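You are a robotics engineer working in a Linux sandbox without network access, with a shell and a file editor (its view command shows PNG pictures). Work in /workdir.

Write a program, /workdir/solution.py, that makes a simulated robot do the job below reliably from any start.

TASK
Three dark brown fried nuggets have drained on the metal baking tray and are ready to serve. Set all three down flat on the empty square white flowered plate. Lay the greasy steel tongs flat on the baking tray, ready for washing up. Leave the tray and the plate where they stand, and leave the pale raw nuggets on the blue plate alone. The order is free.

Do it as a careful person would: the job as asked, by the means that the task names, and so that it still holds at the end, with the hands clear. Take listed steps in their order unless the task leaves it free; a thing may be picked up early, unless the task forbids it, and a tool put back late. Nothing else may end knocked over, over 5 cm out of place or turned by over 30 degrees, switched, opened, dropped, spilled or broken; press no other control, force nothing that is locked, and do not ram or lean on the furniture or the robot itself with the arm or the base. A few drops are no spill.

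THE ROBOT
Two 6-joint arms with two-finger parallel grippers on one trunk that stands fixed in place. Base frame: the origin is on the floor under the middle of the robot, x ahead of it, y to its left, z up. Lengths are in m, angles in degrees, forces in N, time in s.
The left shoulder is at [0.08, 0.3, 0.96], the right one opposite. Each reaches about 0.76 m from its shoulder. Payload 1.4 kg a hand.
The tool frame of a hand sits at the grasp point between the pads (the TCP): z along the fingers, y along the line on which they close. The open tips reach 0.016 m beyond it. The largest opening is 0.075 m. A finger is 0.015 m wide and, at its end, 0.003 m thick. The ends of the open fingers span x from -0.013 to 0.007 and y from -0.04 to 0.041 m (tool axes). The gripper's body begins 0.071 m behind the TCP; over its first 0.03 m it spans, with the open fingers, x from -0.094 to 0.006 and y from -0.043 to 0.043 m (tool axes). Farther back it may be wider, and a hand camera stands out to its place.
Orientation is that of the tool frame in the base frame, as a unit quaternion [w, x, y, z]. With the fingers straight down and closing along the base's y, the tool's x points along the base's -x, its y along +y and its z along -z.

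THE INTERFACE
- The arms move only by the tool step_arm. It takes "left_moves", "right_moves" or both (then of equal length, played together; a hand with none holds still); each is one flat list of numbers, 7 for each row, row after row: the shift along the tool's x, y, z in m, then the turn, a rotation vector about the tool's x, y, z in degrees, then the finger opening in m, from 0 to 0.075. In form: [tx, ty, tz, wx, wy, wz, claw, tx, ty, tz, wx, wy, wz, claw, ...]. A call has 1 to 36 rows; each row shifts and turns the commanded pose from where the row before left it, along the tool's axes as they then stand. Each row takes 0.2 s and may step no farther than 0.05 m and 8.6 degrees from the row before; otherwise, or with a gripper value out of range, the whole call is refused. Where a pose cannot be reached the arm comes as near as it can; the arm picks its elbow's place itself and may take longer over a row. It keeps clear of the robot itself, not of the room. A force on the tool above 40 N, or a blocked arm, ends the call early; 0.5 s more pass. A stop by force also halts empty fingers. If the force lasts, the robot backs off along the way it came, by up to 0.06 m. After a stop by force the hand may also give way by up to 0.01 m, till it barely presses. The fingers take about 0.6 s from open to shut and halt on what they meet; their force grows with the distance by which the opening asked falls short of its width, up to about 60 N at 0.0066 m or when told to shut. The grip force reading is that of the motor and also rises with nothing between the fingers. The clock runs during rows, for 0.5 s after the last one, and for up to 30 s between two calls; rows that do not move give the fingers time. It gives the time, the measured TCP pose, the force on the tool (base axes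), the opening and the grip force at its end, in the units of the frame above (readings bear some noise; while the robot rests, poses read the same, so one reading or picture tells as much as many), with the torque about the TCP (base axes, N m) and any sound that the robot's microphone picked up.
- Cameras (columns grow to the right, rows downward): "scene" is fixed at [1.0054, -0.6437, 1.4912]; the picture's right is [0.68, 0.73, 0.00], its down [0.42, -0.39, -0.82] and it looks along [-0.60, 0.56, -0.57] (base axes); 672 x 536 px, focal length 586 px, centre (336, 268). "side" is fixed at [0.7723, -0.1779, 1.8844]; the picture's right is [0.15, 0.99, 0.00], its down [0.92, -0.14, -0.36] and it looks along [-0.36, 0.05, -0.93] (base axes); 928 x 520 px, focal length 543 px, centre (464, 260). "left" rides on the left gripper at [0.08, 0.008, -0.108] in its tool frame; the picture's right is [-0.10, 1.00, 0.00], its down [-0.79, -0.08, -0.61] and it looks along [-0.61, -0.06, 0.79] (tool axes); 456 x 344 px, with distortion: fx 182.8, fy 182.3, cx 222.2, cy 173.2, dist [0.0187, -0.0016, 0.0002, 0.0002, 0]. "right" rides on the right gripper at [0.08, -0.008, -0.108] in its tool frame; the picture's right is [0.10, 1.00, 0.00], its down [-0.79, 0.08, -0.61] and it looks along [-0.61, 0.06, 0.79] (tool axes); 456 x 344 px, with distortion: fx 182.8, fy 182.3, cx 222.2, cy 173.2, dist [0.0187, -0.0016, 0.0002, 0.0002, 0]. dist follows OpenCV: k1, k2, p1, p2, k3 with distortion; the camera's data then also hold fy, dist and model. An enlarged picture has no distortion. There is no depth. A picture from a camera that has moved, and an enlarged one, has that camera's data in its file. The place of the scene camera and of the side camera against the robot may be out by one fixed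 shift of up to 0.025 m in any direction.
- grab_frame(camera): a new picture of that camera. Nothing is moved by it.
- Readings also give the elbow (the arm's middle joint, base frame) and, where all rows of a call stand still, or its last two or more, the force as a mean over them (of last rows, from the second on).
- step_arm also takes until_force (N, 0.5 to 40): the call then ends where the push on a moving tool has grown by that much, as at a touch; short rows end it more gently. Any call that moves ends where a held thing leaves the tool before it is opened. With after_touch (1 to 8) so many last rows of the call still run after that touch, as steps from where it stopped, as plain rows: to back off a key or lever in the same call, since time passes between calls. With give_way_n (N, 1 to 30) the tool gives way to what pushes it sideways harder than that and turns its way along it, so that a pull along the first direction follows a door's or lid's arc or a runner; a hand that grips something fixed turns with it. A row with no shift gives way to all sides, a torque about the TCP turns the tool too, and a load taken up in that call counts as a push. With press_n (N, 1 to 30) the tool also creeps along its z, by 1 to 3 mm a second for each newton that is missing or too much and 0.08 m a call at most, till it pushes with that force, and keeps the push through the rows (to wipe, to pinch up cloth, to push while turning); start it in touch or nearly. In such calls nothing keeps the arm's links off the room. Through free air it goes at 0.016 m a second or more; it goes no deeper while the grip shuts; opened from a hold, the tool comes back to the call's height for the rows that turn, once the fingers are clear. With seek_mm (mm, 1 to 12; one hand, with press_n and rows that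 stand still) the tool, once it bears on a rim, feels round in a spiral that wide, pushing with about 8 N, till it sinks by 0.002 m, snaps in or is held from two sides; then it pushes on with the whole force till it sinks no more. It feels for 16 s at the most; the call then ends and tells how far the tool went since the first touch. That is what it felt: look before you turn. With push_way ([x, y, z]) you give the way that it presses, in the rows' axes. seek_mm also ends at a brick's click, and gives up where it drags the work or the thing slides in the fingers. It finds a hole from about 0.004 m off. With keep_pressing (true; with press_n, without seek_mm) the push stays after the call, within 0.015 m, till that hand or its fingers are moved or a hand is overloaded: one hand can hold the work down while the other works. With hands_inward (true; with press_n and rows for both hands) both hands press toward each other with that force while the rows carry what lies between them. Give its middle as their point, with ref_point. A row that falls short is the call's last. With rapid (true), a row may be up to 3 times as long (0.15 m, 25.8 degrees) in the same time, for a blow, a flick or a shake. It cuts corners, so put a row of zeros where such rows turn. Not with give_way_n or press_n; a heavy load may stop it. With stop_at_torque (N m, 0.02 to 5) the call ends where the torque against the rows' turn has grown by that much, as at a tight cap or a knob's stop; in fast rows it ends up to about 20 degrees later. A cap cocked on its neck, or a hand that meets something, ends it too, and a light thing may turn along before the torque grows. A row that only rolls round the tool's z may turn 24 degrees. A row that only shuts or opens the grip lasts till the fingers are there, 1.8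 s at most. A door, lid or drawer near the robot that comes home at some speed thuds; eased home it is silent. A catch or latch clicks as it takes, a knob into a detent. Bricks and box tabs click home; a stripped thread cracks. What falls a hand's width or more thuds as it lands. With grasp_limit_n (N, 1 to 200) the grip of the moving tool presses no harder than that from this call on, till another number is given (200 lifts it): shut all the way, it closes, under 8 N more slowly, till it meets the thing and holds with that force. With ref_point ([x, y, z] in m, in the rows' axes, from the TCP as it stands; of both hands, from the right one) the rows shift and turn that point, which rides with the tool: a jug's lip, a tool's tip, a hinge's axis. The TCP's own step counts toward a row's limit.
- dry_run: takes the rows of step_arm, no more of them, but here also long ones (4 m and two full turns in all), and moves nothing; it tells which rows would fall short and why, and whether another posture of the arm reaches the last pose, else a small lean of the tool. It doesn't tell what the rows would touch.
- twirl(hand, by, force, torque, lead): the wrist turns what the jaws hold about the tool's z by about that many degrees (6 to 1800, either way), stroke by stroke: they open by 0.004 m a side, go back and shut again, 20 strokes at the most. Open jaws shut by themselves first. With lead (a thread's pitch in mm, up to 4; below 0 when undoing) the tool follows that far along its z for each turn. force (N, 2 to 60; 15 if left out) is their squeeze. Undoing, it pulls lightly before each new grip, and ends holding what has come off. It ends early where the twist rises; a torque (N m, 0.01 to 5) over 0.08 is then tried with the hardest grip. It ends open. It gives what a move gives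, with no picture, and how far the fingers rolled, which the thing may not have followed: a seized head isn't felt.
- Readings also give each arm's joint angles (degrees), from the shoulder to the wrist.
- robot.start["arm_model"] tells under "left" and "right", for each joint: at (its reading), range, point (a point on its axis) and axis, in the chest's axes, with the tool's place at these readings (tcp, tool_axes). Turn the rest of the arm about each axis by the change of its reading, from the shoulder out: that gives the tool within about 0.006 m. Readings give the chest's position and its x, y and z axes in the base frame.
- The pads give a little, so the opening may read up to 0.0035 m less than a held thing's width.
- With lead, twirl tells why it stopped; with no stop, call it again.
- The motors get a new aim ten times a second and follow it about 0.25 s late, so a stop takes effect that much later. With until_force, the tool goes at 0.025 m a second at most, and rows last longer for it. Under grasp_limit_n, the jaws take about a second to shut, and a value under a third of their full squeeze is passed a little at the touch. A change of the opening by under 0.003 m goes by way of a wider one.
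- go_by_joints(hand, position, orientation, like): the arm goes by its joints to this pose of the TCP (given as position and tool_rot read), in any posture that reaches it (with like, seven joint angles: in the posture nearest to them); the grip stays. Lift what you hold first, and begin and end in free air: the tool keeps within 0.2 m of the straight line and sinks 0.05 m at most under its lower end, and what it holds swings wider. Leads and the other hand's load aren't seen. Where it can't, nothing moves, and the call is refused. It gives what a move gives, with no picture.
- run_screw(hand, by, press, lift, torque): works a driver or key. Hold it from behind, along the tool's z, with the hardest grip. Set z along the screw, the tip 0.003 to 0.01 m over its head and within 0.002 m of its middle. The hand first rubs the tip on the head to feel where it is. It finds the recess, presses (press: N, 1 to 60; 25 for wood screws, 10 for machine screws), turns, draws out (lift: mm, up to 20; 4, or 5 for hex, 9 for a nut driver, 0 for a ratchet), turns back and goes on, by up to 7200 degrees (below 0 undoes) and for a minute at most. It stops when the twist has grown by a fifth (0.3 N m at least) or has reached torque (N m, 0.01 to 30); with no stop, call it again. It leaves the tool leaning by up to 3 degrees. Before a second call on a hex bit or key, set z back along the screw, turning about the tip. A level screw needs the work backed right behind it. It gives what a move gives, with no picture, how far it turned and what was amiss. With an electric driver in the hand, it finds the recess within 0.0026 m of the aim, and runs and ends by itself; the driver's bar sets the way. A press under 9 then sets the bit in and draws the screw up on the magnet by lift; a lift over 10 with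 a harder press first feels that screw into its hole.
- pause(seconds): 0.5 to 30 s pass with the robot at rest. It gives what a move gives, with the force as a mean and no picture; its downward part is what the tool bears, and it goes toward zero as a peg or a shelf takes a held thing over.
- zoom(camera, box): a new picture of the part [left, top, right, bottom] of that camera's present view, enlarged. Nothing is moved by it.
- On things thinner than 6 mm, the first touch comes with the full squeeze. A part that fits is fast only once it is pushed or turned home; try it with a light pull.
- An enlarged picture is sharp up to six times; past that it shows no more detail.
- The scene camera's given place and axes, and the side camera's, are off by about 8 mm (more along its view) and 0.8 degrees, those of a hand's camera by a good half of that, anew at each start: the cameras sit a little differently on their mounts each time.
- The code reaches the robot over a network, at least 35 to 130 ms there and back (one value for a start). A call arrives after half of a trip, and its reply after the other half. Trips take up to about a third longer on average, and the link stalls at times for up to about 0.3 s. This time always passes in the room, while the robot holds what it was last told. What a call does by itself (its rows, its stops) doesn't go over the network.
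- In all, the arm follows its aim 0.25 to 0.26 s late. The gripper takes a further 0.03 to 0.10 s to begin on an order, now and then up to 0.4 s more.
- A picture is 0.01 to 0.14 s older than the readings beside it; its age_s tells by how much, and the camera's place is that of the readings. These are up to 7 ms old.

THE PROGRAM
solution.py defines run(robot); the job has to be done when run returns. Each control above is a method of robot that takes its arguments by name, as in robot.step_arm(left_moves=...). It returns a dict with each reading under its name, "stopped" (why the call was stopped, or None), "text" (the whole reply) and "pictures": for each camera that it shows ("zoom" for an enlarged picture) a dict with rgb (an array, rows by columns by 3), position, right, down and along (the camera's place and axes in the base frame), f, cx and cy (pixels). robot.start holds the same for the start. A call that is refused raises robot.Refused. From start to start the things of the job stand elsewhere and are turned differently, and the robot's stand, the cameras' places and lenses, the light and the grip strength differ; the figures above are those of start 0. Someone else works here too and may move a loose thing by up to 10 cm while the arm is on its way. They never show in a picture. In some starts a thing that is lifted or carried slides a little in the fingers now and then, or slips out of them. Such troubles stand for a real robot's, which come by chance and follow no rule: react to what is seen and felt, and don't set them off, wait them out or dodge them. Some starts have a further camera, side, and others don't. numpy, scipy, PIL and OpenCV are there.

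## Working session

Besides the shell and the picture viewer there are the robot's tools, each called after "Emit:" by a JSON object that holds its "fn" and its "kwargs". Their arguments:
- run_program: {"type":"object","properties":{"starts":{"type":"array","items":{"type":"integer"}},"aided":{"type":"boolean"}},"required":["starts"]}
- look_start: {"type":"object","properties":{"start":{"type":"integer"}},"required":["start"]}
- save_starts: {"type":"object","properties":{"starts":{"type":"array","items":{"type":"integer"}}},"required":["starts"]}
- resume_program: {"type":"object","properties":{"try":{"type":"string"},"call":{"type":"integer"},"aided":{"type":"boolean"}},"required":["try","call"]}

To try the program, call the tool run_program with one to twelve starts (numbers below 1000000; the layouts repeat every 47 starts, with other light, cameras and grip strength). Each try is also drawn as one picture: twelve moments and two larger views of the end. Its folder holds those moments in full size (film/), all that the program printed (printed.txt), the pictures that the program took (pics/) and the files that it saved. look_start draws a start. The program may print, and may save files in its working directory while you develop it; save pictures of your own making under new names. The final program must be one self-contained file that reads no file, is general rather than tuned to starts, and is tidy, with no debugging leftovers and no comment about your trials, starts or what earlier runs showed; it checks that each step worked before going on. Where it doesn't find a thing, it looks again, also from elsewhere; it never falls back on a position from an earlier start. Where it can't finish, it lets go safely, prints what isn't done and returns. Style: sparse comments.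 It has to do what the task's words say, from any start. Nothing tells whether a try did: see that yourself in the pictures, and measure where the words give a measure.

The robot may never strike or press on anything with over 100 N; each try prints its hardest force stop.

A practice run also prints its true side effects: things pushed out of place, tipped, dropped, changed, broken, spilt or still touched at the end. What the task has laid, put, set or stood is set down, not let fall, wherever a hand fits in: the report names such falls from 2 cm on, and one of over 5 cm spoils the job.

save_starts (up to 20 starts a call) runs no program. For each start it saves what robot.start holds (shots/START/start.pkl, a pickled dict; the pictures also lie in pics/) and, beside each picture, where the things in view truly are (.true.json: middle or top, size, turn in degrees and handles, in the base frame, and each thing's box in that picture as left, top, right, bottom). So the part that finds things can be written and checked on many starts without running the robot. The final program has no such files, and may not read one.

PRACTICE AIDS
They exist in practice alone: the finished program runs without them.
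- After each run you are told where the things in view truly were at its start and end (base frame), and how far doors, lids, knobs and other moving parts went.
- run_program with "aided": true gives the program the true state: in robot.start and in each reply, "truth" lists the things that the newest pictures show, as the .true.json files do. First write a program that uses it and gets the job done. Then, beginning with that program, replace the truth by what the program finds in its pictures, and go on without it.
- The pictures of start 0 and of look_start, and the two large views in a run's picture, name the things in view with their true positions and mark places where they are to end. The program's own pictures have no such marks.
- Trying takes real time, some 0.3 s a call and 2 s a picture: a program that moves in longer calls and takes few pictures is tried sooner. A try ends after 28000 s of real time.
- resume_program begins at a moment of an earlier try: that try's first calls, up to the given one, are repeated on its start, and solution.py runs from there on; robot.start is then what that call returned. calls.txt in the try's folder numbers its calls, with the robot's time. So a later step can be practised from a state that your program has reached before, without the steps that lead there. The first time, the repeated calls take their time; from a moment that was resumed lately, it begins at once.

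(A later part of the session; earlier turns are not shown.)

```bash
cd /workdir/dev; cat e_job.py; cat z_dev.py; cat build.py
```

```text
# ---------------------------------------------------------------- the job

SURE_SHIFT = 0.022


def moved(thing, shift, turn=0):
    return thing._replace(xy=thing.xy + shift, yaw=thing.yaw + turn)


def nudged(plan, shift):
    """The plan shifted, and raised by as much as the hand hangs low, which grows with its reach."""
    farther = gap(plan.place[:2], base_of(plan.hand)) - gap(plan.pick[:2], base_of(plan.hand))
    shift = shift * [1, 1, 0.8]
    return plan._replace(pick=plan.pick + shift, place=plan.place + shift + 0.04 * farther * UP)


def locate_tray(view, tilt=0.5):
    """The tray; its apparent size also corrects the camera's height."""
    tray = find_tray(view)
    for spread in ((0.008, 0.008, 2, 0.015, tilt, tilt), (0.004, 0.004, 1, 0.005, 0.6 * tilt, 0.6 * tilt)):
        tray, (height, _, _) = snap(view, tray, tray_edges(view, tray), 0.02, spread)
        view.eye[2] -= height
    return tray


def snap_plate(view, plate):
    return snap(view, plate, plate_edges(), 0.01, (0.006, 0.006, 3, 0.003, 0.1, 0.1))[0]


class Job:
    def __init__(self, robot):
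        self.robot = robot
        self.arms = {hand: Arm(robot, hand) for hand in SIDE}
        self.mounts = {name: np.zeros(3) for name in ("side", "scene") if name in robot.start["pictures"]}
        self.scene = None
        self.doubt = None

    def picture(self, camera, box=None):
        if camera in self.arms:
            return self.arms[camera].look(box)
        if box is None:
            view = View(self.robot.grab_frame(camera=camera)["pictures"][camera], self.mounts[camera])
        else:
            view = View(self.robot.zoom(camera=camera, box=box)["pictures"]["zoom"], self.mounts[camera])
        keep(view, None, camera, self.mounts[camera])  #dev
        return view

    def views(self):
        """One view after another, from more and more places, all lined up on the tray."""
        first = None
        for lookout in ([], ["left"], ["right"]):
            for arm in self.arms.values():
                arm.park()
            for hand in lookout:
                self.arms[hand].overlook()
            for camera in [*self.mounts, *lookout]:
                view = self.picture(camera)
                eye = view.eye.copy()
                tray = locate_tray(view, 2.5 if camera in lookout else 0.5)
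                note("view", lookout, camera, tray)  #dev
                if tray.score < 0.25 or first and gap(tray.xy, first.xy) > 0.08:
                    continue
                first = first or tray
                view.eye[:2] += first.xy - tray.xy
                if camera in self.mounts:
                    self.mounts[camera] = self.mounts[camera] + view.eye - eye
                yield camera, view, first

    def correct(self, shift):
        """The hands' cameras have shown the fixed cameras to be off by this much."""
        self.mounts = {camera: mount + at(shift, 0.0) for camera, mount in self.mounts.items()}
        tray, plate, nuggets = self.scene
        self.scene = Scene(moved(tray, shift), moved(plate, shift), [moved(n, shift) for n in nuggets])

    def survey(self):
        tray, plates, nuggets = None, [], []
        for _, view, tray in self.views():
            plates.append(snap_plate(view, find_plate(view, tray)))
            dishes = Scene(tray, max(plates, key=lambda p: p.score), [])
            for nugget in find_nuggets(view):
                ray = at(nugget.xy, NUGGET_Z) - view.eye
                for _ in range(2):
                    nugget = nugget._replace(xy=view.hit(ray, resting(dishes, nugget)[0][2]))
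                if nugget.score > 0.55 and all(gap(nugget.xy, n.xy) > 0.03 or n.score < nugget.score for n in nuggets):
                    nuggets = [n for n in nuggets if gap(nugget.xy, n.xy) > 0.03] + [nugget]
            if dishes.plate.score > 0.3 and sum(n.score > WELL_SEEN for n in nuggets) >= 3:
                break
        if not plates or max(p.score for p in plates) < 0.2:
            raise Setback("the plate is not to be seen" if tray else "the tray is not to be seen")
        self.scene = Scene(tray, max(plates, key=lambda p: p.score), sorted(nuggets, key=lambda n: -n.score)[:3])
        if self.doubt and any(gap(n.xy, self.doubt[0]) < 0.008 for n in nuggets):
            self.correct(self.doubt[1])
        self.doubt = None
        note_scene(self.scene, self.mounts)  #dev

    def plate_shift(self):
        """How far the plate has been moved since the survey."""
        view, old = self.picture(next(iter(self.mounts))), self.scene.plate
        new, still = (snap_plate(view, p) for p in (find_plate(view, self.scene.tray, around(old.xy, 0.27)), old))
        note("plate", new.xy - old.xy, new.score, still.xy - old.xy, still.score, old.score)  #dev
        new = new if new.score > max(still.score + 0.08, 0.6 * old.score) else still
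        return (new.xy - old.xy) * (gap(new.xy, old.xy) > 0.01 and new.score > 0.6 * old.score)

    def aim_at_nugget(self, plan, planner):
        """Hover over the nugget and shift the plan until the hand camera agrees with it."""
        arm = self.arms[plan.hand]
        for _ in range(4):
            arm.go(plan.pick + HOVER * upward(orient(plan.pick_angles)), plan.pick_angles)
            others = [n for n in self.scene.nuggets if n is not plan.thing]
            shift, score, agreeing = track_nuggets(arm.look(), [resting(self.scene, n) for n in [plan.thing] + others])
            size = np.linalg.norm(shift[:2])
            note("seen", shift, score, agreeing)  #dev
            if score < 0.45:
                raise Setback("the nugget is not where it was")
            if size > SURE_SHIFT and not agreeing:
                self.doubt = plan.thing.xy, shift[:2]
                raise Setback("the nugget may have been moved")
            self.correct(shift[:2])
            nugget = min(self.scene.nuggets, key=lambda n: gap(n.xy, plan.thing.xy + shift[:2]))
            if size < 0.008:
                return nudged(plan, shift)
            plan = planner(self.scene, nugget)
            note_plan(plan, self.scene)  #dev
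            if plan is None or plan.hand != arm.hand:
                raise Setback("the nugget needs another grasp")
        raise Setback("the hand could not be lined up with the nugget")

    def descend(self, plan):
        arm = self.arms[plan.hand]
        arm.sink(plan.pick + 0.028 * upward(orient(plan.pick_angles)), plan.pick_angles, 4)
        arm.sink(plan.pick, plan.pick_angles)
        spy("down", arm)  #dev

    def let_go(self, arm, opening):
        arm.grip(opening, 1.0)
        arm.glide(arm.aim + 0.06 * upward(arm.axes), step=0.012)

    def carry(self, plan, opening, transfer):
        """Run the transfer of a gripped thing; if that fails, set the thing down where it came from."""
        arm = self.arms[plan.hand]
        try:
            transfer(arm, plan)
        except Setback:
            arm.grip(0, 0.8)
            if arm.width > 0.002:
                arm.glide(plan.pick + CARRY * UP, plan.pick_angles, 0.015)
                arm.sink(plan.pick, plan.pick_angles)
            raise
        finally:
            self.let_go(arm, opening)

    def transfer_nugget(self, arm, plan):
        arm.go(plan.pick + CARRY * UP, plan.pick_angles, 0.005, 0.012)
        spy("up", arm)  #dev
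        arm.go(plan.place + CARRY * UP, plan.place_angles)
        place = plan.place
        if plate_radius(self.scene.plate, place[:2]) < PLATE_OUTER:
            place = place + at(self.plate_shift(), 0.0)
            if gap(place, plan.place) > 0:
                arm.go(place + CARRY * UP, plan.place_angles)
        note("width", arm.width)  #dev
        if arm.width < 0.015:
            raise Setback("the nugget slipped out")
        spy("over", arm)  #dev
        arm.sink(place - 0.001 * UP, plan.place_angles)

    def move_nugget(self, plan, planner):
        arm = self.arms[plan.hand]
        note_plan(plan, self.scene)  #dev
        plan = self.aim_at_nugget(plan, planner)
        self.descend(plan)
        arm.grip(0, 1.6, grasp_limit_n=14)
        note("width", arm.width)  #dev
        if not 0.022 < arm.width < 0.072:
            self.let_go(arm, OPEN)
            raise Setback("the fingers did not get hold of the nugget")
        if arm.width < 0.037:
            # It is held on edge: set down aslant, it keels over flat.
            place = plan.place + 0.008 * UP
            slants = [np.r_[plan.place_angles[:2], roll] for roll in (-25, 25)]
            plan = plan._replace(place=place, place_angles=max(slants, key=lambda a: slack(arm.hand, place, orient(a))))
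        self.carry(plan, arm.width + 0.016, self.transfer_nugget)

    def nuggets_step(self):
        """Move one nugget on; true once all three are seen on the plate."""
        self.survey()
        if all(served(self.scene, n) for n in self.scene.nuggets):
            if len(self.scene.nuggets) < 3:
                raise Setback("a nugget is not to be seen")
            return True
        self.move_nugget(*next_nugget_move(self.scene))
        return False

    def enlarged(self, camera, view, tongs):
        ends = view.project(at(tongs.xy + choices((-0.2, 0.2), (-0.05, 0.05)) @ rot2(tongs.yaw).T, TONGS_Z))
        size = np.array(view.clear.shape[::-1])
        half = size * min(max((np.ptp(ends, axis=0) / size).max(), 0.2), 1) / 2
        middle = np.clip(ends.mean(0), half, size - half)
        close = self.picture(camera, [int(v) for v in (*(middle - half), *(middle + half))])
        close.eye = view.eye
        return close

    def find_tongs(self):
        best = None
        for camera, view, tray in self.views():
            tilt = 2 if camera in self.arms else 0.5
            spread = (0.012, 0.004, 1.5, 0.003, tilt, tilt)
            box = (tray.xy[0] - 0.3, tray.xy[0] + 0.45, WORKSPACE[2] / 2, WORKSPACE[3])
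            rough = max((fit_tongs(view, t, spread, rounds=2) for t in search_tongs(view, tray, box)), key=lambda t: t.score)
            tongs = fit_tongs(self.enlarged(camera, view, rough), rough, spread)
            note_tongs(camera, rough, tongs, tray)  #dev
            if best is None or tongs.score > best[1].score:
                best = tray, tongs
            if tongs.score > 0.45:
                break
        if best is None or best[1].score < 0.3:
            raise Setback("the tongs are not to be seen")
        self.scene = self.scene._replace(tray=best[0])
        return best[1]

    def aim_at_tongs(self, plan):
        """Look at the near end of the tongs, then at the spot to grip, and follow what the hand camera shows."""
        arm = self.arms[plan.hand]
        for _ in range(4):
            tongs, ahead = plan.thing, way(plan.pick_angles[0])
            back = max(TONGS_HALF - 0.03 + (plan.pick[:2] - tongs.xy) @ ahead, 0)
            arm.go(plan.pick + at(-back * ahead, HOVER), plan.pick_angles)
            Tap.tag = "inspect"  #dev
            seen = fit_tongs(arm.look(), tongs, (0.025, 0.012, 3, 0.005, 1.5, 1.5), rounds=5)
            shift, turn = seen.xy - tongs.xy, wrap(seen.yaw - tongs.yaw)
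            note("inspect", local(tongs, seen.xy), turn, seen.score, fit_tongs.rest)  #dev
            if seen.score < 0.3:
                raise Setback("the tongs are not where they were")
            slight = np.linalg.norm(shift) < 0.03 and abs(turn) < 7
            if slight:
                self.scene = self.scene._replace(tray=moved(self.scene.tray, shift, turn))
            plan = plan_tongs(self.scene, seen)
            note_plan(plan, self.scene)  #dev
            if plan is None or plan.hand != arm.hand:
                raise Setback("the tongs need another grasp")
            if slight:
                break
        arm.go(plan.pick + HOVER * UP, plan.pick_angles)
        Tap.tag = "hover"  #dev
        tongs = plan.thing
        seen = fit_tongs(arm.look(), tongs, (0.003, 0.008, 2, 0.005, 1.5, 1.5))
        aside = (seen.xy - tongs.xy + (rot2(seen.yaw - tongs.yaw) - np.eye(2)) @ (plan.pick[:2] - tongs.xy)) @ way(tongs.yaw + 90)
        note("hover", local(tongs, seen.xy), wrap(seen.yaw - tongs.yaw), seen.score, aside, fit_tongs.rest)  #dev
        if seen.score < 0.3 or abs(aside) > 0.015:
            raise Setback("the tongs are not where they were")
        return nudged(plan, at(aside * way(tongs.yaw + 90), (tongs.lift + seen.lift) / 2))

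    def transfer_tongs(self, arm, plan):
        overhang = (plan.thing.xy - plan.pick[:2]) @ way(plan.pick_angles[0])
        nose_up = np.array([0, 35 * overhang, 0])
        arm.go(plan.pick + CARRY * UP, plan.pick_angles + nose_up, 0.005, 0.012)
        spy("up", arm)  #dev
        arm.go(plan.place + CARRY * UP, plan.place_angles + nose_up, step=0.015)
        note("width", arm.width)  #dev
        spy("over", arm)  #dev
        arm.sink(plan.place, plan.place_angles, 3)
        spy("laid", arm)  #dev

    def tongs_step(self):
        """Move the tongs on; true once they are seen lying on the tray's floor."""
        tongs = self.find_tongs()
        if tongs_margins(self.scene.tray, tongs.xy, tongs.yaw).min() > 0:
            return True
        plan = plan_tongs(self.scene, tongs)
        note_plan(plan, self.scene)  #dev
        if plan is None:
            raise Setback("no grasp reaches the tongs")
        arm, plan = self.arms[plan.hand], self.aim_at_tongs(plan)
        opening = tongs_opening(local(plan.thing, plan.pick[:2])[0])
        arm.grip(opening, 0.6, grasp_limit_n=200)
        self.descend(plan)
        for _ in range(8):
            before = arm.width
            arm.grip(0, 1.0)
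            note("width", arm.width)  #dev
            if before - arm.width < 0.0008:
                break
        if not 0.002 < arm.width < 0.03:
            self.let_go(arm, opening)
            raise Setback("the fingers did not get hold of the tongs")
        self.carry(plan, opening, self.transfer_tongs)
        return False

    def repeat(self, step, tries):
        for _ in range(tries):
            try:
                if step():
                    return True
            except Setback as trouble:
                print("Looking again:", trouble)
        return False


def run(robot):
    job = Job(robot)
    nuggets = job.repeat(job.nuggets_step, 14)
    tongs = job.repeat(job.tongs_step, 7)
    print(nuggets, tongs)


# ---- dev tail
import pickle, time
np.set_printoptions(precision=3, suppress=True, linewidth=200, legacy="1.25")
class Tap:
    last = None; truth = None; kept = []; calls = 0; now = 0
    def __init__(s, robot):
        s.r = robot; s.start = dict(robot.start); s.Refused = robot.Refused; Tap.me = s
        s.start["pictures"] = {k: v for k, v in s.start["pictures"].items() if k not in HIDE}
        Tap.truth = robot.start.get("truth")
    def __getattr__(s, name):
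        def call(**kw):
            out = getattr(s.r, name)(**kw); Tap.last = out; Tap.calls += 1
            Tap.now = out.get("time_s", Tap.now)
            if out.get("truth"): Tap.truth = out["truth"]
            return out
        return call
def note(*a):
    LOG.append(" ".join(str(x) for x in ["[%d %.0fs]" % (Tap.calls, Tap.now)] + [round(float(x), 3) if isinstance(x, (float, np.floating)) else x for x in a]))
LOG = []
import builtins
def print(*a):
    note("PRINT", *a); builtins.print(*a)
def keep(view, arm, camera=None, shift=None):
    pic = list(Tap.last["pictures"].values())[0]
    d = dict(call=Tap.calls, pic={k: v for k, v in pic.items()}, clear=view.clear, truth=Tap.last.get("truth"), tag=getattr(Tap, "tag", ""))
    if arm: d.update(shift=arm.axes @ arm.lens_shift, hand=arm.hand, position=arm.position, axes=arm.axes, width=arm.width)
    else: d.update(shift=shift.copy(), tag=camera + ("_zoom" if "zoom" in Tap.last["pictures"] else ""), clear=None)
    Tap.tag = ""; Tap.kept.append(d)
def note_tongs(camera, rough, tongs, tray):
    note("TONGS", camera, "rough %.2f" % rough.score, local(tray, tongs.xy), tongs.yaw, tongs.score, "margin", tongs_margins(tray, tongs.xy, tongs.yaw))
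    for t in true_things("tongs"):
        for r in true_things("baking tray"):
            r = Thing(np.array(r["centre"][:2]), wrap(r["yaw"], 180), 1); c = np.array(t["centre"][:2]) - 0.01 * way(t["yaw"] + 90)
            note("   true", local(r, c), t["yaw"], "tilt", t["tilt"], t["size"], t["foot_top_z"], "margin", tongs_margins(r, c, t["yaw"]))
def true_things(name):
    return [t for t in Tap.truth or [] if t["name"] == name]
def note_scene(sc, offset):
    note("SCENE tray", sc.tray.xy, sc.tray.yaw, sc.tray.score, "plate", sc.plate.xy, sc.plate.yaw, sc.plate.score, "offset", list(offset.values())[0])
    note("   nuggets on plate frame", [(local(sc.plate, n.xy), round(n.yaw), round(n.score, 2)) for n in sc.nuggets])
    for p in true_things("square flowered plate"):
        pl = Thing(np.array(p["centre"][:2]), sc.plate.yaw + wrap(p["yaw"] - sc.plate.yaw, 90), 1)
        note("   true", [(local(pl, t["centre"][:2]), t["centre"][2], t["yaw"], t["tilt"]) for t in true_things("fried chicken nugget")])
def note_plan(p, sc):
    if p: note("PLAN", p.hand, p.cost, "pick", p.pick, p.pick_angles, "skew", round(wrap(p.pick_angles[0] - p.thing.yaw, 180)), "place", p.place, p.place_angles, "grip at", local(p.thing, p.pick[:2])[0])
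    else: note("PLAN none")
def spy(tag, arm):
    if not SPY: return
    Tap.tag = tag; arm.look(); Tap.tag = ""
    ts = [t for t in Tap.last.get("truth") or [] if t["name"] in ("fried chicken nugget", "tongs")]
    if ts:
        t = min(ts, key=lambda t: gap(t["centre"], arm.position))
        note("  spy", tag, "true - read TCP", (t["centre"] - arm.position) * 1000, "yaw", t["yaw"], "tilt", t["tilt"], "z", t["foot_top_z"])
_run = run
def run(robot):
    t0 = time.process_time()
    try:
        (PROBE or _run)(Tap(robot))
    finally:
        note("END cpu", time.process_time() - t0)
        open("log.txt", "w").write("\n".join(LOG) + "\n")
        pickle.dump(Tap.kept, open("kept.pkl", "wb"))
HIDE = ()
SPY = False
PROBE = None
import sys,re
parts=''.join(open('/workdir/dev/'+f).read() for f in ('a_head.py','b_see.py','b_tongs.py','c_move.py','d_plan.py','e_job.py'))
if sys.argv[1:]==['final']:
    out=''.join(l for l in parts.splitlines(True) if not l.rstrip().endswith('#dev'))
else:
    out=parts+open('/workdir/dev/z_dev.py').read()+''.join((open('/workdir/dev/'+a).read() if a.endswith('.py') else a)+'\n' for a in sys.argv[1:])
compile(out,'solution.py','exec')
open('/workdir/solution.py','w').write(out);print(len(out.splitlines()),'lines')
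```

```bash
cd /workdir/dev; cat b_see.py b_tongs.py
```

```text
# ---------------------------------------------------------------- seeing

class View:
    """A picture with its camera; `shift` corrects the camera's place."""

    def __init__(self, picture, shift=(0, 0, 0)):
        self.rgb = np.asarray(picture["rgb"])
        self.eye = np.asarray(picture["position"], float) + shift
        self.axes = np.array([picture[k] for k in ("right", "down", "along")], float)
        self.f = np.array([picture["f"], picture.get("fy", picture["f"])], float)
        self.centre = np.array([picture["cx"], picture["cy"]], float) - 0.5
        self.k = np.array(picture["dist"][:2] if "dist" in picture else (0, 0), float)
        self.log = np.log(self.rgb.astype(np.float32) + 6)
        self.warm = blur(self.log[..., 0] - self.log[..., 2], 0.7)
        self.clear = np.ones(self.rgb.shape[:2], bool)

    def project(self, points):
        d = (np.asarray(points) - self.eye) @ self.axes.T
        n = d[..., :2] / np.maximum(d[..., 2:], 1e-3)
        r2 = np.minimum((n * n).sum(-1, keepdims=True), 4)
        return self.centre + self.f * n * (1 + self.k[0] * r2 + self.k[1] * r2 * r2)

    def rays(self, pixels):
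        n = seen = (np.asarray(pixels, float) - self.centre) / self.f
        for _ in range(3):
            r2 = (n * n).sum(-1, keepdims=True)
            n = seen / (1 + self.k[0] * r2 + self.k[1] * r2 * r2)
        d = at(n, 1.0) @ self.axes
        return d / np.linalg.norm(d, axis=-1, keepdims=True)

    def hit(self, rays, z):
        return self.eye[:2] + rays[..., :2] * (z - self.eye[2]) / np.minimum(rays[..., 2:], -1e-3)

    def sample(self, image, points):
        uv = np.clip(self.project(points), -1e4, 1e4).astype(np.float32)
        return cv2.remap(image.astype(np.float32), uv[..., 0], uv[..., 1], cv2.INTER_LINEAR)

    def top(self, z, box, res):
        """Log colours seen from above on the plane z, where they are valid, and the cells' places."""
        grid = np.dstack(np.meshgrid(np.arange(box[0], box[1], res), np.arange(box[2], box[3], res), indexing="ij"))
        valid = self.sample(self.clear, at(grid, z)) > 0.999
        return self.sample(self.log, at(grid, z)), valid, grid

    def neutral(self):
        """Warmth (log red over blue) of the pale surfaces, which carries the colour cast."""
        light = self.log[..., 1]
        pale = (light > np.percentile(light, 55)) & (self.warm > -0.1) & (self.warm < 0.7)
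        return float(np.median(self.warm[pale])) if pale.any() else 0.25


def edge_field(image, valid, soft):
    """Edge direction as a doubled angle, with a strength that saturates."""
    light = image.mean(-1)
    channels = (light, 2.5 * (image[..., 0] - image[..., 2]))
    field, energy = 0, 0
    for channel in channels:
        g = blur(channel, 0.8)
        g = (cv2.Sobel(g, cv2.CV_32F, 1, 0) * 1j + cv2.Sobel(g, cv2.CV_32F, 0, 1)) / 8
        field, energy = field + g * g, energy + abs(g) ** 2
    return field / (energy + soft ** 2) * cv2.erode(valid.astype(np.uint8), np.ones((7, 7)))


def rounded_box(half, radius, step=0.003):
    t = np.radians(np.arange(0, 91, 10))
    corner = half - radius + radius * np.c_[np.cos(t), np.sin(t)]
    line = np.vstack([corner, corner[::-1] * [-1, 1], -corner, corner[::-1] * [1, -1], corner[:1]])
    s = np.r_[0, np.cumsum(gap(line[1:], line[:-1]))]
    even = np.arange(0, s[-1], step)
    return np.c_[np.interp(even, s, line[:, 0]), np.interp(even, s, line[:, 1])]


def superellipse(half, power, count=240):
    t = np.arange(count) * 2 * np.pi / count
    d = np.c_[np.cos(t), np.sin(t)]
    return half * d / (abs(d) ** power).sum(1, keepdims=True) ** (1 / power)


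def normals(outline):
    t = np.roll(outline, -1, 0) - np.roll(outline, 1, 0)
    return np.c_[t[:, 1], -t[:, 0]] / np.linalg.norm(t, axis=1, keepdims=True)


TRAY_WALL = rounded_box(TRAY_OUTER - 0.007, 0.016)
PLATE_LINE = superellipse(PLATE_OUTER, 3.6)


def tray_edges(view, tray):
    """Outer rim and border of the visible floor, each with the side on which it is quiet."""
    crease = at(rounded_box(TRAY_FLAT + 0.0025, 0.012), TRAY_FLOOR)
    outward = normals(crease[:, :2])
    steep = ((local(tray, view.eye[:2]) - crease[:, :2]) * outward).sum(1) / (view.eye[2] - TRAY_FLOOR)
    crease[steep > 0.7] += at(outward * 0.009, 0.013)[steep > 0.7]
    rim = rounded_box(TRAY_OUTER - 0.0005, 0.024)
    return [(at(rim, TRAY_RIM - 0.002), normals(rim), 1), (crease, outward, -1)]


def plate_edges():
    return [(at(PLATE_LINE, PLATE_RIM - 0.001), normals(PLATE_LINE), -1)]


def match_outline(field, outline, yaws, res, weight=1):
    """Best cell, turn and score of a closed outline in an edge field."""
    shape = [fft.next_fast_len(n + int(abs(outline).max() * 1.3 / res)) for n in field.shape]
    spectrum = fft.fft2(field.astype(np.complex64), shape)
    normal = normals(outline) @ [1, 1j]
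    best = ((0, 0), 0.0, -1.0)
    for yaw in yaws:
        cells = np.round(outline @ rot2(yaw).T / res).astype(int)
        template = np.zeros(shape, np.complex64)
        np.add.at(template, tuple(cells.T), (normal * np.exp(1j * np.radians(yaw))) ** 2 / len(outline))
        score = fft.ifft2(spectrum * fft.fft2(template).conj()).real[:field.shape[0], :field.shape[1]]
        score = blur(score, 0.7) * weight
        cell = np.unravel_index(score.argmax(), score.shape)
        if score[cell] > best[2]:
            best = (cell, float(yaw), float(score[cell]))
    return best


def find_outline(view, outline, z, period, box, soft, weigh=None, tray=None):
    image, valid, grid = view.top(z, box, 0.0025)
    if tray:
        valid &= (abs(local(tray, grid)) > TRAY_OUTER).any(-1)
    field = edge_field(image, valid, soft)
    field = (blur(field.real, 1) + 1j * blur(field.imag, 1))[::2, ::2]
    grid = grid[::2, ::2]
    cell, yaw, score = match_outline(field, outline, np.arange(0, period, 3), 0.005, weigh(grid) if weigh else 1)
    return Thing(grid[cell], wrap(yaw, period), score)


def snap(view, thing, edges, soft, spread=(0.008, 0.008, 2, 0.015, 0.5, 0.5)):
    """Refine x, y, yaw, height and two tilts so that the model's edges lie on the picture's edges."""
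    body = np.vstack([line for line, _, _ in edges]) - COUNTER * UP
    outward = at(np.vstack([normal * quiet for _, normal, quiet in edges]) @ rot2(thing.yaw).T, 0.0)
    spread = np.array(spread, float)

    def placed(p):
        turn = Rotation.from_euler("zxy", [thing.yaw + p[2], p[4], p[5]], degrees=True)
        return turn.apply(body) + at(thing.xy + p[:2], COUNTER + p[3])

    points = placed(np.zeros(6))
    offsets = np.arange(-40, 41) * 0.001
    along = np.cross(UP, outward)
    strip = points[:, None] + offsets[:, None] * outward[:, None]
    colour = np.mean([view.sample(view.log, strip + t * along[:, None]) for t in (-0.001, 0, 0.001)], 0)
    slope = np.gradient(cv2.blur(colour, (1, 7)), axis=1)
    energy = slope.mean(-1) ** 2 + (2.5 * (slope[..., 0] - slope[..., 2])) ** 2
    seen = cv2.erode((view.sample(view.clear, strip) > 0.999).astype(np.uint8), np.ones((7, 9)))
    edge = (energy / (soft ** 2 + energy)).astype(np.float32)
    kernel = np.r_[np.zeros(10), 0.3, 0.4, 0.3, 0, np.full(9, -1 / 9)].astype(np.float32)
    strength = cv2.filter2D(edge, -1, kernel[None], borderType=cv2.BORDER_REPLICATE) * seen

    def slide(p):
        moved = view.hit(placed(p) - view.eye, points[:, 2:])
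        return ((moved - points[:, :2]) * outward[:, :2]).sum(1) / 0.001

    jacobian = np.array([slide(step) * 10 for step in np.diag(spread / 10)])
    rng = np.random.default_rng(0)
    mean, cov = np.zeros(6), np.eye(6)
    for smooth in (3, 2.5, 2, 1.5, 1, 1, 0.7, 0.7, 0.7):
        table = cv2.GaussianBlur(strength, (15, 1), smooth)
        tries = rng.multivariate_normal(mean, cov, 1500)
        cells = np.clip(np.round(tries @ jacobian).astype(int) + 40, 0, 80)
        support = table[np.arange(len(points)), cells].mean(1)
        elite = tries[np.argsort(0.002 * (tries ** 2).sum(1) - support)[:60]]
        mean, cov = elite.mean(0), 1.5 * np.cov(elite.T) + 1e-5 * np.eye(6)
    p = mean * spread
    return Thing(thing.xy + p[:2], thing.yaw + p[2], float(support.max() / max(seen[:, 40].mean(), 0.3))), p[3:]


def find_tray(view, box=WORKSPACE):
    return find_outline(view, TRAY_WALL, (TRAY_FLOOR + TRAY_RIM) / 2, 180, box, 0.015)


def find_plate(view, tray, box=WORKSPACE):
    """The square outline round a white rim and an oil-yellowed middle."""
    neutral, bright = view.neutral(), np.percentile(view.log[..., 1], 80)

    def weigh(grid):
        points = at(grid, PLATE_FLOOR + 0.01)
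        warmth = view.sample(view.warm - neutral, points)
        white = (warmth > -0.4) & (warmth < 0.1) & (view.sample(view.log[..., 1], points) > bright - 0.6)
        seen = view.sample(view.clear, points)
        radius = np.hypot(*np.mgrid[-24:25, -24:25]) * 0.005

        def mean(image, zone):
            return cv2.filter2D(image * seen, -1, zone / zone.sum()) / (cv2.filter2D(seen, -1, zone / zone.sum()) + 0.02)

        middle, rim = radius < 0.065, (radius > 0.09) & (radius < 0.115)
        warmth = np.clip(warmth, -0.3, 0.2)
        stained = np.clip((mean(warmth, middle) - mean(warmth, rim)) / 0.1, 0, 1)
        beside_tray = (abs(local(tray, grid)) > TRAY_OUTER + 0.1).any(-1)
        return np.clip(mean(white, rim) / 0.4 - 1, 0, 1) * (0.75 + 0.25 * stained) * beside_tray

    return find_outline(view, PLATE_LINE, PLATE_RIM - 0.001, 90, box, 0.008, weigh, tray)


def nugget_cover(eye, rays, pose, size):
    """How far each ray passes inside an ellipsoid, in units of its size."""
    frame = np.eye(3)
    frame[:2, :2] = rot2(pose[2])
    frame = frame / (NUGGET * size)
    o, d = (at(pose[:2], NUGGET_Z) - eye) @ frame, rays @ frame
    return 1 - np.sqrt(np.maximum(o @ o - (d @ o) ** 2 / (d * d).sum(1), 1e-9))


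def fit_nuggets(view, crust, blob, count):
    """Fit `count` ellipsoids to one blob. Gives their poses, their size and the overlap."""
    inside = np.argwhere(blob)[:, ::-1]
    radius = np.sqrt(len(inside) / count / np.pi)
    near = cv2.distanceTransform((~blob).astype(np.uint8), cv2.DIST_L2, 3) < 0.6 * radius
    stride = max(1, int(radius / 12))
    pixels = np.argwhere((near & view.clear)[::stride, ::stride])[:, ::-1] * stride
    rays, target = view.rays(pixels), crust[pixels[:, 1], pixels[:, 0]]
    target = target * cv2.dilate(blob.astype(np.uint8), np.ones((5, 5)))[pixels[:, 1], pixels[:, 0]]
    cv2.setRNGSeed(0)
    _, labels, _ = cv2.kmeans(inside.astype(np.float32), count, None, (cv2.TERM_CRITERIA_MAX_ITER, 20, 0), 3,
                              cv2.KMEANS_PP_CENTERS)
    spots = [view.hit(view.rays(inside[labels[:, 0] == i].mean(0)), NUGGET_Z) for i in range(count)]

    def model(p):
        cover = np.max([nugget_cover(view.eye, rays, q, p[0]) for q in p[1:].reshape(-1, 3)], 0)
        return 0.5 + 0.5 * np.tanh(cover / 0.12)

    def misfit(p):
        return np.r_[(model(p) - target) * np.sqrt(count * 300 / len(rays)), (p[0] - 1) / 0.06]

    fits = [least_squares(misfit, np.r_[1, np.c_[spots, [yaw] * count].ravel()], max_nfev=20, ftol=1e-3,
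                          x_scale=[0.1] + [0.005, 0.005, 30] * count) for yaw in (20, 110)]
    p = min(fits, key=lambda fit: fit.cost).x
    a, b = model(p) > 0.5, target > 0.5
    return p[1:].reshape(-1, 3), p[0], (a & b).sum() / max((a | b).sum(), 1)


def find_nuggets(view, box=WORKSPACE):
    """Fried nuggets: warm, rough blobs of the right size that do not lie on blue."""
    warmth = view.warm - view.neutral()
    crust = np.clip((warmth - 0.58) / 0.2 + 0.5, 0, 1) * (view.rgb[..., 0] > 35)
    mask = cv2.morphologyEx(((crust > 0.5) & view.clear).astype(np.uint8), cv2.MORPH_OPEN, np.ones((3, 3)))
    count, labels, stats, middles = cv2.connectedComponentsWithStats(mask, connectivity=4)
    found = []
    for i in np.flatnonzero(stats[1:, cv2.CC_STAT_AREA] > 60) + 1:
        ray = view.rays(middles[i])
        xy = view.hit(ray, NUGGET_Z)
        if not (box[0] < xy[0] < box[1] and box[2] < xy[1] < box[3]):
            continue
        scale = view.f[0] / gap(at(xy, NUGGET_Z), view.eye) / (ray @ view.axes[2]) ** 1.5
        one = np.pi * scale ** 2 * 0.031 * np.hypot(0.031 * ray[2], NUGGET[2] * np.linalg.norm(ray[:2]))
        share = stats[i, cv2.CC_STAT_AREA] / one
        if not 0.3 < share < 3.9:
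            continue
        blob = labels == i
        ring = cv2.distanceTransform((~blob).astype(np.uint8), cv2.DIST_L2, 3) < 0.025 * scale
        core = cv2.distanceTransform(blob.astype(np.uint8), cv2.DIST_L2, 3) > 0.005 * scale
        if not core.any() or (warmth[ring & ~blob] < -0.6).mean() > 0.12:
            continue
        grain = blur(view.log[..., 1], max(0.5, 0.0008 * scale))
        across = [np.gradient(grain, axis=a)[core] * scale * 0.002 for a in (0, 1)]
        rough = np.sqrt(max(np.linalg.eigvalsh(np.cov(across))[0], 0)) if core.sum() > 5 else 0
        if rough < 0.04 or not 0.62 < np.median(warmth[core]) < 1.2:
            continue
        counts = {int(np.clip(round(share + d), 1, 3)) for d in (-0.25, 0.3)}
        fits = [fit_nuggets(view, crust, blob, n) for n in counts]
        poses, size, overlap = max(fits, key=lambda fit: fit[2] - abs(fit[1] - 1) - 0.03 * len(fit[0]))
        score = overlap - max(abs(size - 1) - 0.1, 0)
        found += [Thing(p[:2], wrap(p[2], 180), score) for p in poses]
    return sorted(found, key=lambda n: -n.score)


def track_nuggets(view, poses):
    """Shift and score of the first of the nuggets (middle, axes) in a hand camera's view, and how many others agree."""
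    rows, cols = np.gradient(blur(view.log[..., 1], 0.7))
    a, b, c = blur(cols * cols, 2.2), blur(rows * rows, 2.2), blur(cols * rows, 2.2)
    rough = np.sqrt(np.maximum((a + b) / 2 - np.hypot((a - b) / 2, c), 0))
    rough = cv2.morphologyEx(rough, cv2.MORPH_CLOSE, cv2.getStructuringElement(cv2.MORPH_ELLIPSE, (15, 15)))
    crust = np.clip((blur(view.warm, 1.3) - view.neutral() - 0.4) / 0.2, 0, 1) * np.clip(rough / 0.015 - 0.6, 0, 1)
    crust = crust * view.clear
    track_nuggets.crust = crust  #dev
    circle = np.array([way(a) for a in range(0, 360, 9)])

    def fit(middles, axes, inner, outer):
        sight = (middles - view.eye) @ axes / NUGGET
        across = np.cross(sight, UP)
        plane = np.stack([across, np.cross(across, sight)], 1)
        outline = circle @ (plane / np.linalg.norm(plane, axis=-1, keepdims=True)) * NUGGET @ axes.T
        inside, outside = (middles[:, None] + np.hstack([r * outline for r in radii]) for radii in (inner, outer))
        seen = [np.maximum(view.sample(view.clear, points).mean(1), 0.5) for points in (inside, outside)]
        return view.sample(crust, inside).mean(1) / seen[0] - view.sample(crust, outside).mean(1) / seen[1]

    def square(half, step):
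        return choices(*[np.arange(-half, half + step / 2, step)] * 2, [0])

    coarse, fine = square(0.064, 0.004), square(0.012, 0.001)
    support = np.maximum([fit(middle + coarse, axes, (0.4, 0.7), (1.35,)) for middle, axes in poses], 0) ** 2
    common = coarse[(support.sum(0) + 0.3 * support[0] - 90 * (coarse ** 2).sum(1)).argmax()]
    middle, axes = poses[0]
    turns = Rotation.from_euler("zx", choices((-12, 0, 12), (-18, 0, 18) if axes[2, 2] < 0.98 else [0]), degrees=True)
    lies = [(middle, axes @ turn) for turn in turns.as_matrix()]
    scores = np.array([fit(m + common + fine, a, (0.7, 0.8, 0.9), (1.1, 1.2, 1.3)) for m, a in poses[1:] + lies])
    others, own = scores[:len(poses) - 1], scores[len(poses) - 1:]
    lie, spot = np.unravel_index(own.argmax(), own.shape)

    # Along the line of sight, the nugget's apparent size tells how low the hand hangs.
    rays = middle + common + fine[spot] + square(0.004, 0.001) - view.eye
    middles = np.vstack([at(view.hit(rays, z), z) for z in middle[2] + np.arange(-0.004, 0.0141, 0.002)])
    tight = fit(middles, lies[lie][1], (0.82, 0.88, 0.94), (1.06, 1.12, 1.18))
    return middles[np.argsort(-tight)[:10]].mean(0) - middle, own.max(), (others.max(1) > 0.5).sum()


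TONGS_SHAPE = dict(y0=0.015, dy=0.064, h=0.0095, hn=0.0055, hp=0.0155, xs=0.045, xn=0.093, xp=0.124, z=0.9275, dz=0.01, r=0.008, top=0.941, cup=0.0, hx=-0.1455, tip=0.1545, wh=2.0, wb=0.6, wp=1.5, wn=1.0)


def tongs_half_width(x):
    return 0.015 + 0.064 * x


def tongs_edges(tongs, eye, S=TONGS_SHAPE):
    """Short pieces of the tongs' edges, with weights; x runs from their middle toward the paddles."""
    x = np.r_[np.linspace(-0.138, 0.09, 39), S["tip"] - np.linspace(1, 0, 16) ** 1.5 * 0.06]
    paddle = S["hp"] * np.sqrt(np.maximum(1 - ((x - S["xp"]) / (S["tip"] - S["xp"])) ** 2, 0))
    height = np.maximum(np.interp(x, [S["xs"], S["xn"], 0.11], [S["h"], S["hn"], 0]), paddle)
    hinge = np.array([S["hx"], 0])
    facing = bearing(local(tongs, eye[:2]) - hinge)
    ring = hinge + S["r"] * np.array([way(facing + a) for a in range(-90, 271, 30)])
    lines = [(at(ring, S["top"]), S["wh"]), (at(ring[:7], COUNTER + 0.001), S["wh"])]
    lines += [(at([ring[k]] * 5, np.linspace(COUNTER + 0.001, S["top"], 5)), S["wh"]) for k in (0, 6)]
    for side in (-1, 1):
        y = side * (S["y0"] + S["dy"] * x + S["cup"] * (x > S["xn"]))
        for up, weight in ((1, 1), (-1, S["wb"])):
            line = np.c_[x, y, S["z"] + S["dz"] * x + up * height]
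            lines += [(line[:40], weight), (line[39:], weight * S["wp"])]
        beyond = np.linspace(0.162, 0.19, 5)
        lines += [(at(np.c_[x, side * tongs_half_width(x)], 0.928), -S["wn"]) for x in (beyond, -beyond)]
    return (np.vstack([np.stack([line[:-1], line[1:]], 1) for line, _ in lines]),
            np.concatenate([[weight] * (len(line) - 1) for line, weight in lines]))


def posed(points, thing):
    return at(points[..., :2] @ rot2(thing.yaw).T + thing.xy, points[..., 2])


def fill_pieces(shape, pieces):
    canvas = np.zeros(shape, np.uint8)
    for piece in np.clip(pieces * 16, -3e5, 3e5).astype(np.int32):
        cv2.fillConvexPoly(canvas, cv2.convexHull(piece), 1, shift=4)
    return canvas


def search_tongs(view, tray, box, count=4):
    """Likely poses of the tongs, by matching their edges in a view from above."""
    res = 0.002
    colour, valid, grid = view.top(TONGS_Z, box, res)
    ground = cv2.medianBlur(np.clip(colour * 45, 0, 255).astype(np.uint8), 33) / 45
    warmth = ground[..., 0] - ground[..., 2] - view.neutral()
    plain = (warmth > -0.4) & (warmth < 0.5) & (ground[..., 1] > np.percentile(view.log[..., 1], 80) - 1.3)
    margin = tray_margin(tray, grid)
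    plain = cv2.erode((plain | (margin > -0.03)).astype(np.uint8), np.ones((9, 9)))
    field = edge_field(colour, valid, 0.04) * plain * (abs(margin + 0.009) > 0.016)
    field, grid = (blur(field.real, 1) + 1j * blur(field.imag, 1))[::2, ::2], grid[::2, ::2]
    shape = [fft.next_fast_len(n + 50) for n in field.shape]
    spectrum, found = fft.fft2(field.astype(np.complex64), shape), []
    for yaw in np.arange(-180, 180, 1.5):
        model = Thing(grid.mean((0, 1)), yaw, 0)
        pieces, weights = tongs_edges(model, view.eye)
        flat = view.hit(posed(pieces, model) - view.eye, TONGS_Z) - model.xy
        step = (flat[:, 1] - flat[:, 0]) @ [1, 1j]
        wanted = -step ** 2 / (abs(step) + 1e-9) * weights
        template = np.zeros(shape, np.complex64)
        np.add.at(template, tuple(np.round(flat.mean(1) / res / 2).astype(int).T), wanted / abs(wanted)[weights > 0].sum())
        score = fft.ifft2(spectrum * fft.fft2(template).conj()).real[:field.shape[0], :field.shape[1]]
        found.append(Thing(grid.reshape(-1, 2)[score.argmax()], yaw, float(score.max())))
    best = []
    for pose in sorted(found, key=lambda pose: -pose.score):
        if all(gap(pose.xy, other.xy) > 0.03 or abs(wrap(pose.yaw - other.yaw)) > 5 for other in best):
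            best.append(pose)
    return best[:count]


def fit_tongs(view, guess, spread, S=TONGS_SHAPE, soft=0.04, rounds=3):
    """Move the model (along, across, turn, height, two tilts) until its edges lie on the picture's edges."""
    pieces, weights = tongs_edges(guess, view.eye, S)
    pieces = pieces - TONGS_Z * UP
    x, y, _ = pieces[:, 0].T
    parts = [(y * side > 0) & (abs(x - middle) < 0.05) for side in (-1, 1) for middle in (-0.1, 0, 0.1)]
    field = edge_field(view.log, view.clear, soft)
    fields = [blur(np.dstack([field.real, field.imag]), sigma) for sigma in (3, 2.5, 2, 1.5, 1.2, 1, 0.8, 0.8, 0.8)]
    spread = np.array(spread, float)

    def seen_at(p, points):
        turn = Rotation.from_euler("ZYX", p[:, [2, 4, 5]] + [guess.yaw, 0, 0], degrees=True).as_matrix()
        origin = at(guess.xy + p[:, :2] @ rot2(guess.yaw).T, TONGS_Z + p[:, 3])
        uv = view.project(origin[:, None] + points @ turn.transpose(0, 2, 1))
        return np.clip(uv, -1e4, 1e4).astype(np.float32)

    def descend(mean):
        cov = np.diag([0.5, 1, 1, 1, 1, 1])
        for field in fields:
            start, end = (seen_at(mean[None] * spread, pieces[:, k])[0] for k in (0, 1))
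            step = (end - start) @ [1j, 1]
            wanted = -step ** 2 / (abs(step) + 1e-6) * weights
            length = abs(wanted) * (weights > 0)
            tries = rng.multivariate_normal(mean, cov, 500)
            uv = seen_at(tries * spread, pieces.mean(1))
            found = cv2.remap(field, uv, None, cv2.INTER_LINEAR)
            support = (found[..., 0] @ wanted.real + found[..., 1] @ wanted.imag) / max(length.sum(), 150)
            merit = support - 0.004 * (tries ** 2).sum(1)
            elite = np.argsort(-merit)[:25]
            mean, cov = tries[elite].mean(0), 1.5 * np.cov(tries[elite].T) + 0.01 * cov
        shown = cv2.remap(view.clear.astype(np.float32), uv[elite[:1]], None, cv2.INTER_LINEAR)[0] * (weights > 0)
        each = found[elite[0], :, 0] * wanted.real + found[elite[0], :, 1] * wanted.imag
        weakest = min([each[part].sum() / (shown * length)[part].sum() for part in parts if (shown * length)[part].sum() > 30] or [0])
        whole = each.sum() / max(shown @ length, 150)
        return merit.max(), min(whole, weakest + 0.2) * min(shown.mean() / 0.55, 1), mean * spread

    rng = np.random.default_rng(0)
    _, score, p = max((descend(np.eye(6)[0] * along) for along in np.linspace(-1.3, 1.3, rounds)), key=lambda fit: fit[0])
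    fit_tongs.rest = p[3:]  #dev
    return Thing(guess.xy + rot2(guess.yaw) @ p[:2], wrap(guess.yaw + p[2]), float(score), np.clip(p[3], -0.006, 0.014))
```

```bash
cd /workdir/dev; cat sumry.py t9.py p2.py; ls ../runs | tail -12; ls ../runs/013_start61; grep -n "TONGS\|true\|PLAN\|spy\|inspect\|hover\|STOP\|settled\|width" ../runs/013_start61/log.txt | sed -n '/TONGS/,$p' | head -50 | cut -c1-260
```

```text
import glob,os,re
for d in sorted(sum([glob.glob(f'/workdir/runs/{g}') for g in os.environ['R'].split()],[])):
    if not os.path.exists(d+'/log.txt'): print(d,'no log');continue
    L=open(d+'/log.txt').read().splitlines();o=[]
    for l in L:
        c,l=re.match(r'\[(\d+) \d+s\] (.*)',l).groups();l=re.sub(r'\s+',' ',l.strip()).replace('[ ','[').replace(' ]',']')
        mm=lambda s:','.join('%.0f'%(float(x)*1000) for x in s.split())
        if m:=re.match(r'PLAN (\w)\w+ (\S+) pick \[.*?\] \[(.*?)\]',l): o.append('P%s%.1f(%s)'%(m[1],float(m[2]),','.join('%.0f'%float(x) for x in m[3].split())))
        elif m:=re.match(r'seen \[(.*?)\] (\S+) (\d)',l): o.append(f's[{mm(m[1])}]{float(m[2]):.2f}')
        elif m:=re.match(r'spy down true - read TCP \[(.*?)\]',l): o.append('d['+','.join('%.0f'%float(x) for x in m[1].split())+']')
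        elif m:=re.match(r'width (\S+)',l): o.append('w'+mm(m[1]))
        elif m:=re.match(r'(inspect|hover) \[(.*?)\] (\S+) (\S+)',l): o.append(f'{m[1][0]}[{mm(m[2])}]{float(m[3]):.0f}/{float(m[4]):.2f}')
        elif m:=re.match(r'TONGS (\w+) rough (\S+) \[.*?\] \S+ (\S+) margin \[(.*?)\]',l): o.append(f'\n   T{m[1]} {m[2]}/{float(m[3]):.2f} m{min(map(float,m[4].split()))*1000:.0f}')
        elif l.startswith('SCENE'): o.append(f'\n   @{c}')
        elif m:=re.match(r"view \[('\w+')\] (\w+)",l): o.append(f'V{m[1]}{m[2]}')
        elif m:=re.match(r'plate \[(.*?)\] (\S+) \[.*?\] (\S+)',l):
            if max(abs(float(x)) for x in m[1].split())>.006:o.append(f'plate[{mm(m[1])}]{m[2]}/{m[3]}')
        elif l.startswith('PRINT'): o.append('<<'+l[6:].replace('Looking again: ','')[:90]+'>>')
        elif l.startswith('STOPPED') and 'None' in l: o.append('REACH')
        elif l.startswith('END'): o.append(l)
    print(d[14:],' '.join(o))
from t4 import *
import os
d,lo,hi=os.environ['R'].split()[:3];lo,hi=int(lo),int(hi);tags=os.environ['R'].split()[3:]
K=[k for k in pickle.load(open(f'../runs/{d}/kept.pkl','rb')) if lo<=k['call']<=hi and (not tags or (k['tag'] or 'look') in tags)]
ims=[]
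for k in K:
    im=k['pic']['rgb']
    if k['tag'] in('side','scene'):
        T=truth(int(d.split('start')[1])%47);c=(np.array(get(T,'baking tray')[0]['centre'])+get(T,'square flowered plate')[0]['centre'])/2
        v=View(k['pic']);u=v.project(c);h=v.f[0]/gap(v.eye,c)*.3*np.array([1,.755]);H,W=im.shape[:2];h=np.minimum(h,[W/2,H/2]);u=np.clip(u,h,[W,H]-h);a,b=(u-h).astype(int),(u+h).astype(int);im=im[a[1]:b[1],a[0]:b[0]]
    ims.append(cv2.resize(im,(456,344),interpolation=cv2.INTER_AREA))
sheet(ims[:16],4 if len(ims)>6 else 3,'../view/a.png',[f"{k['call']} {k['tag']}" for k in K])
def PROBE(robot):
    job = Job(robot)
    job.survey()
    T = robot.start["truth"]
    tray = np.array([x for x in T if x["name"] == "baking tray"][0]["centre"][:2])
    job.correct(tray - job.scene.tray.xy)
    job.scene = job.scene._replace(nuggets=[])
    print(job.repeat(job.tongs_step, 3))
010_start23
010_start40
011_start2
012_start12
012_start38
012_start40
013_start54
013_start61
013_start71
013_start85
013_start86
013_start89
calls.txt
film
film.png
kept.pkl
log.txt
pics
printed.txt
solution.py
106:[138 266s] TONGS side rough 0.59 [0.045 0.222] 4.292 0.587 margin [-0.023 -0.143  0.069  0.32 ]
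107:[138 266s] PLAN left 0.908 pick [0.63  0.344 0.932] [ 4.292 37.     0.   ] skew 0 place [0.581 0.143 0.936] [-24.068  37.      0.   ] grip at -0.023
108:[140 288s]   settled 1 [-0.599 -0.054 -1.009] [-0.128 -0.335  0.163] aim [ 3.501 -1.554 -0.009]
109:[141 288s] inspect [ 0.013 -0.005] -0.59 0.62 [-0.009 -0.809  0.852]
110:[141 288s] PLAN left 1.17 pick [0.621 0.339 0.932] [ 3.702 37.     0.   ] skew 0 place [0.574 0.149 0.936] [-24.658  37.      0.   ] grip at -0.045
111:[142 294s]   settled 0 [ 0.3   -0.888 -1.909] [-0.137 -0.809  0.104] aim [0. 0. 0.]
112:[143 294s] hover [0.008 0.002] -0.109 0.547 0.002 [0.014 4.157 1.117]
113:[145 298s]   settled 0 [0.163 0.734 0.891] [-0.03   0.385  0.028] aim [ 0.2   -1.088 -4.109]
114:[148 302s]   settled 1 [ 0.363  0.234 -3.509] [-0.069 -0.488 -0.052] aim [  0.788   0.114 -10.937]
115:[149 302s]   spy down true - read TCP [ 24.7  12.5 -10.7] yaw 4.0 tilt 1 z [0.91, 0.945]
116:[150 304s] width 0.012
117:[151 305s] width 0.012
118:[153 309s]   settled 1 [ 0.563 -0.066  2.091] [-0.069  0.362 -0.028] aim [ 5.363 -1.766 10.491]
119:[154 309s]   spy up true - read TCP [ 24.9   2.2 -12.1] yaw -1.0 tilt 2 z [0.944, 0.983]
120:[158 316s]   settled 3 [ 0.088 -0.117 -0.352] [0.359 0.031 0.185] aim [ 5.965 -0.534 19.345]
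121:[158 316s] width 0.012
122:[159 316s]   spy over true - read TCP [ 19.   -8.8 -15.5] yaw -30.0 tilt 3 z [0.946, 0.985]
123:[163 322s]   settled 2 [ -5.212   0.583 -17.052] [ 0.071 -1.081 -0.228] aim [ -8.881   1.398 -12.   ]
124:[164 322s]   spy laid true - read TCP [ 19.7  -7.1 -12.2] yaw -30.0 tilt 3 z [0.923, 0.963]
126:[170 332s] TONGS side rough 0.62 [-0.005  0.11 ] -30.008 0.632 margin [ 0.026 -0.026  0.02   0.176]
127:[170 332s] PLAN left 0.73 pick [0.581 0.153 0.936] [-30.008  34.      0.   ] skew 0 place [0.549 0.063 0.936] [-44.53  34.     0.  ] grip at -0.023
128:[172 350s]   settled 1 [-2.162  0.351 -0.621] [-0.086 -0.283 -0.134] aim [ 3.438 -3.449  0.879]
129:[173 350s] inspect [ 0.026 -0.012] 2.046 0.474 [0.004 0.452 1.847]
130:[173 350s] PLAN left 0.955 pick [0.597 0.129 0.936] [-27.962  37.      0.   ] skew 0 place [0.564 0.038 0.936] [-38.484  37.      0.   ] grip at -0.023
131:[175 356s]   settled 1 [ 0.405 -0.073 -1.709] [-0.171 -0.072  0.212] aim [-1.595 -1.073 -3.409]
132:[176 356s] hover [ 0.    -0.003] 0.154 0.578 -0.003 [ 0.002  0.689 -0.002]
133:[179 362s]   settled 1 [-0.328  0.528  2.268] [-0.039  0.244 -0.009] aim [ 0.183 -1.918  9.149]
134:[182 365s]   settled 1 [-0.128  0.028 -4.032] [-0.022 -0.248 -0.131] aim [-1.101 -2.235  1.652]
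135:[183 365s]   spy down true - read TCP [ 4.2 16.1 -2.6] yaw -30.0 tilt 5 z [0.92, 0.961]
136:[184 368s] width 0.013
137:[185 369s] width 0.013
138:[189 374s]   settled 3 [-1.328 -2.072  1.968] [-0.12   0.275 -0.42 ] aim [ -4.084 -25.     22.103]
139:[190 374s]   spy up true - read TCP [-2.   9.  -4.6] yaw -33.0 tilt 2 z [0.957, 0.991]
140:[195 381s]   settled 3 [1.097 1.253 4.316] [0.265 0.526 0.131] aim [-2.313 -8.087 24.565]
141:[195 381s] width 0.011
142:[196 381s]   spy over true - read TCP [-2.   8.7 -5.4] yaw -44.0 tilt 3 z [0.95, 0.992]
143:[200 386s]   settled 2 [-1.103  1.753 -6.584] [-0.407 -0.622  0.737] aim [  1.273  -2.274 -12.   ]
144:[201 386s]   spy laid true - read TCP [-2.2  9.2 -2.3] yaw -43.0 tilt 4 z [0.923, 0.963]
146:[207 397s] TONGS side rough 0.54 [0.001 0.13 ] -54.798 0.575 margin [ 0.024 -0.076  0.033  0.165]
147:[207 397s] PLAN left 0.9 pick [0.556 0.064 0.932] [-54.798  37.      0.   ] skew 0 place [ 0.486 -0.032  0.936] [-57.048  37.      0.   ] grip at -0.023
148:[208 415s]   settled 0 [ 0.645 -2.073  0.491] [-0.762 -0.174 -0.521] aim [0. 0. 0.]
149:[209 415s] inspect [ 0.033 -0.015] 0.423 0.437 [ 0.004  2.358 -0.513]
150:[209 415s] PLAN left 1.17 pick [0.55  0.047 0.939] [-54.375  37.      0.   ] skew 0 place [ 0.474 -0.013  0.936] [-57.048  37.      0.   ] grip at -0.045
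151:[210 420s]   settled 0 [ 0.028  0.021 -1.354] [ 0.389 -0.901 -0.452] aim [0. 0. 0.]
152:[211 420s] inspect [-0.01   0.002] -0.876 0.325 [0.005 3.201 2.721]
153:[211 420s] PLAN left 1.17 pick [0.546 0.057 0.939] [-55.251  37.      0.   ] skew 0 place [ 0.439 -0.05   0.936] [-9.924 37.     0.   ] grip at -0.045
154:[213 427s]   settled 1 [ 0.971 -0.424 -0.79 ] [-0.306  0.245 -0.063] aim [-1.429 -1.324 -2.89 ]
155:[214 427s] hover [0.003 0.   ] 1.218 0.677 -0.001 [0.01  2.187 0.11 ]
156:[217 432s]   settled 1 [-0.854  0.512  1.243] [-0.031 -0.125 -0.215] aim [ 0.487 -2.137  7.863]
157:[218 434s]   settled 0 [-0.454  0.112 -0.657] [-0.078 -0.096 -0.036] aim [-0.367 -1.625  9.106]
```

```bash
cd /workdir/dev; grep -n "" ../runs/013_start61/calls.txt | sed -n '150,172p' | cut -c1-400; ls ../runs/013_start61/film; R="013_start61 138 173" python3 t9.py
```

```text
150:150 303.8 s step_arm
151:151 305.4 s step_arm
152:152 307.4 s step_arm
153:153 308.6 s step_arm
154:154 308.7 s grab_frame
155:155 312.4 s step_arm
156:156 313.8 s step_arm
157:157 315.3 s step_arm
158:158 316.3 s step_arm
159:159 316.4 s grab_frame
160:160 318.5 s step_arm
161:161 320.0 s step_arm
162:162 321.2 s step_arm
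163:163 322.2 s step_arm
164:164 322.4 s grab_frame
165:165 324.4 s step_arm
166:166 326.4 s step_arm
167:167 327.4 s step_arm
168:168 331.7 s step_arm
169:169 331.8 s grab_frame
170:170 341.9 s zoom
171:171 348.9 s step_arm
172:172 349.9 s step_arm
00_0s.png
01_30s.png
02_51s.png
03_88s.png
04_108s.png
05_140s.png
06_171s.png
07_215s.png
08_258s.png
09_332s.png
10_389s.png
11_473s.png
```

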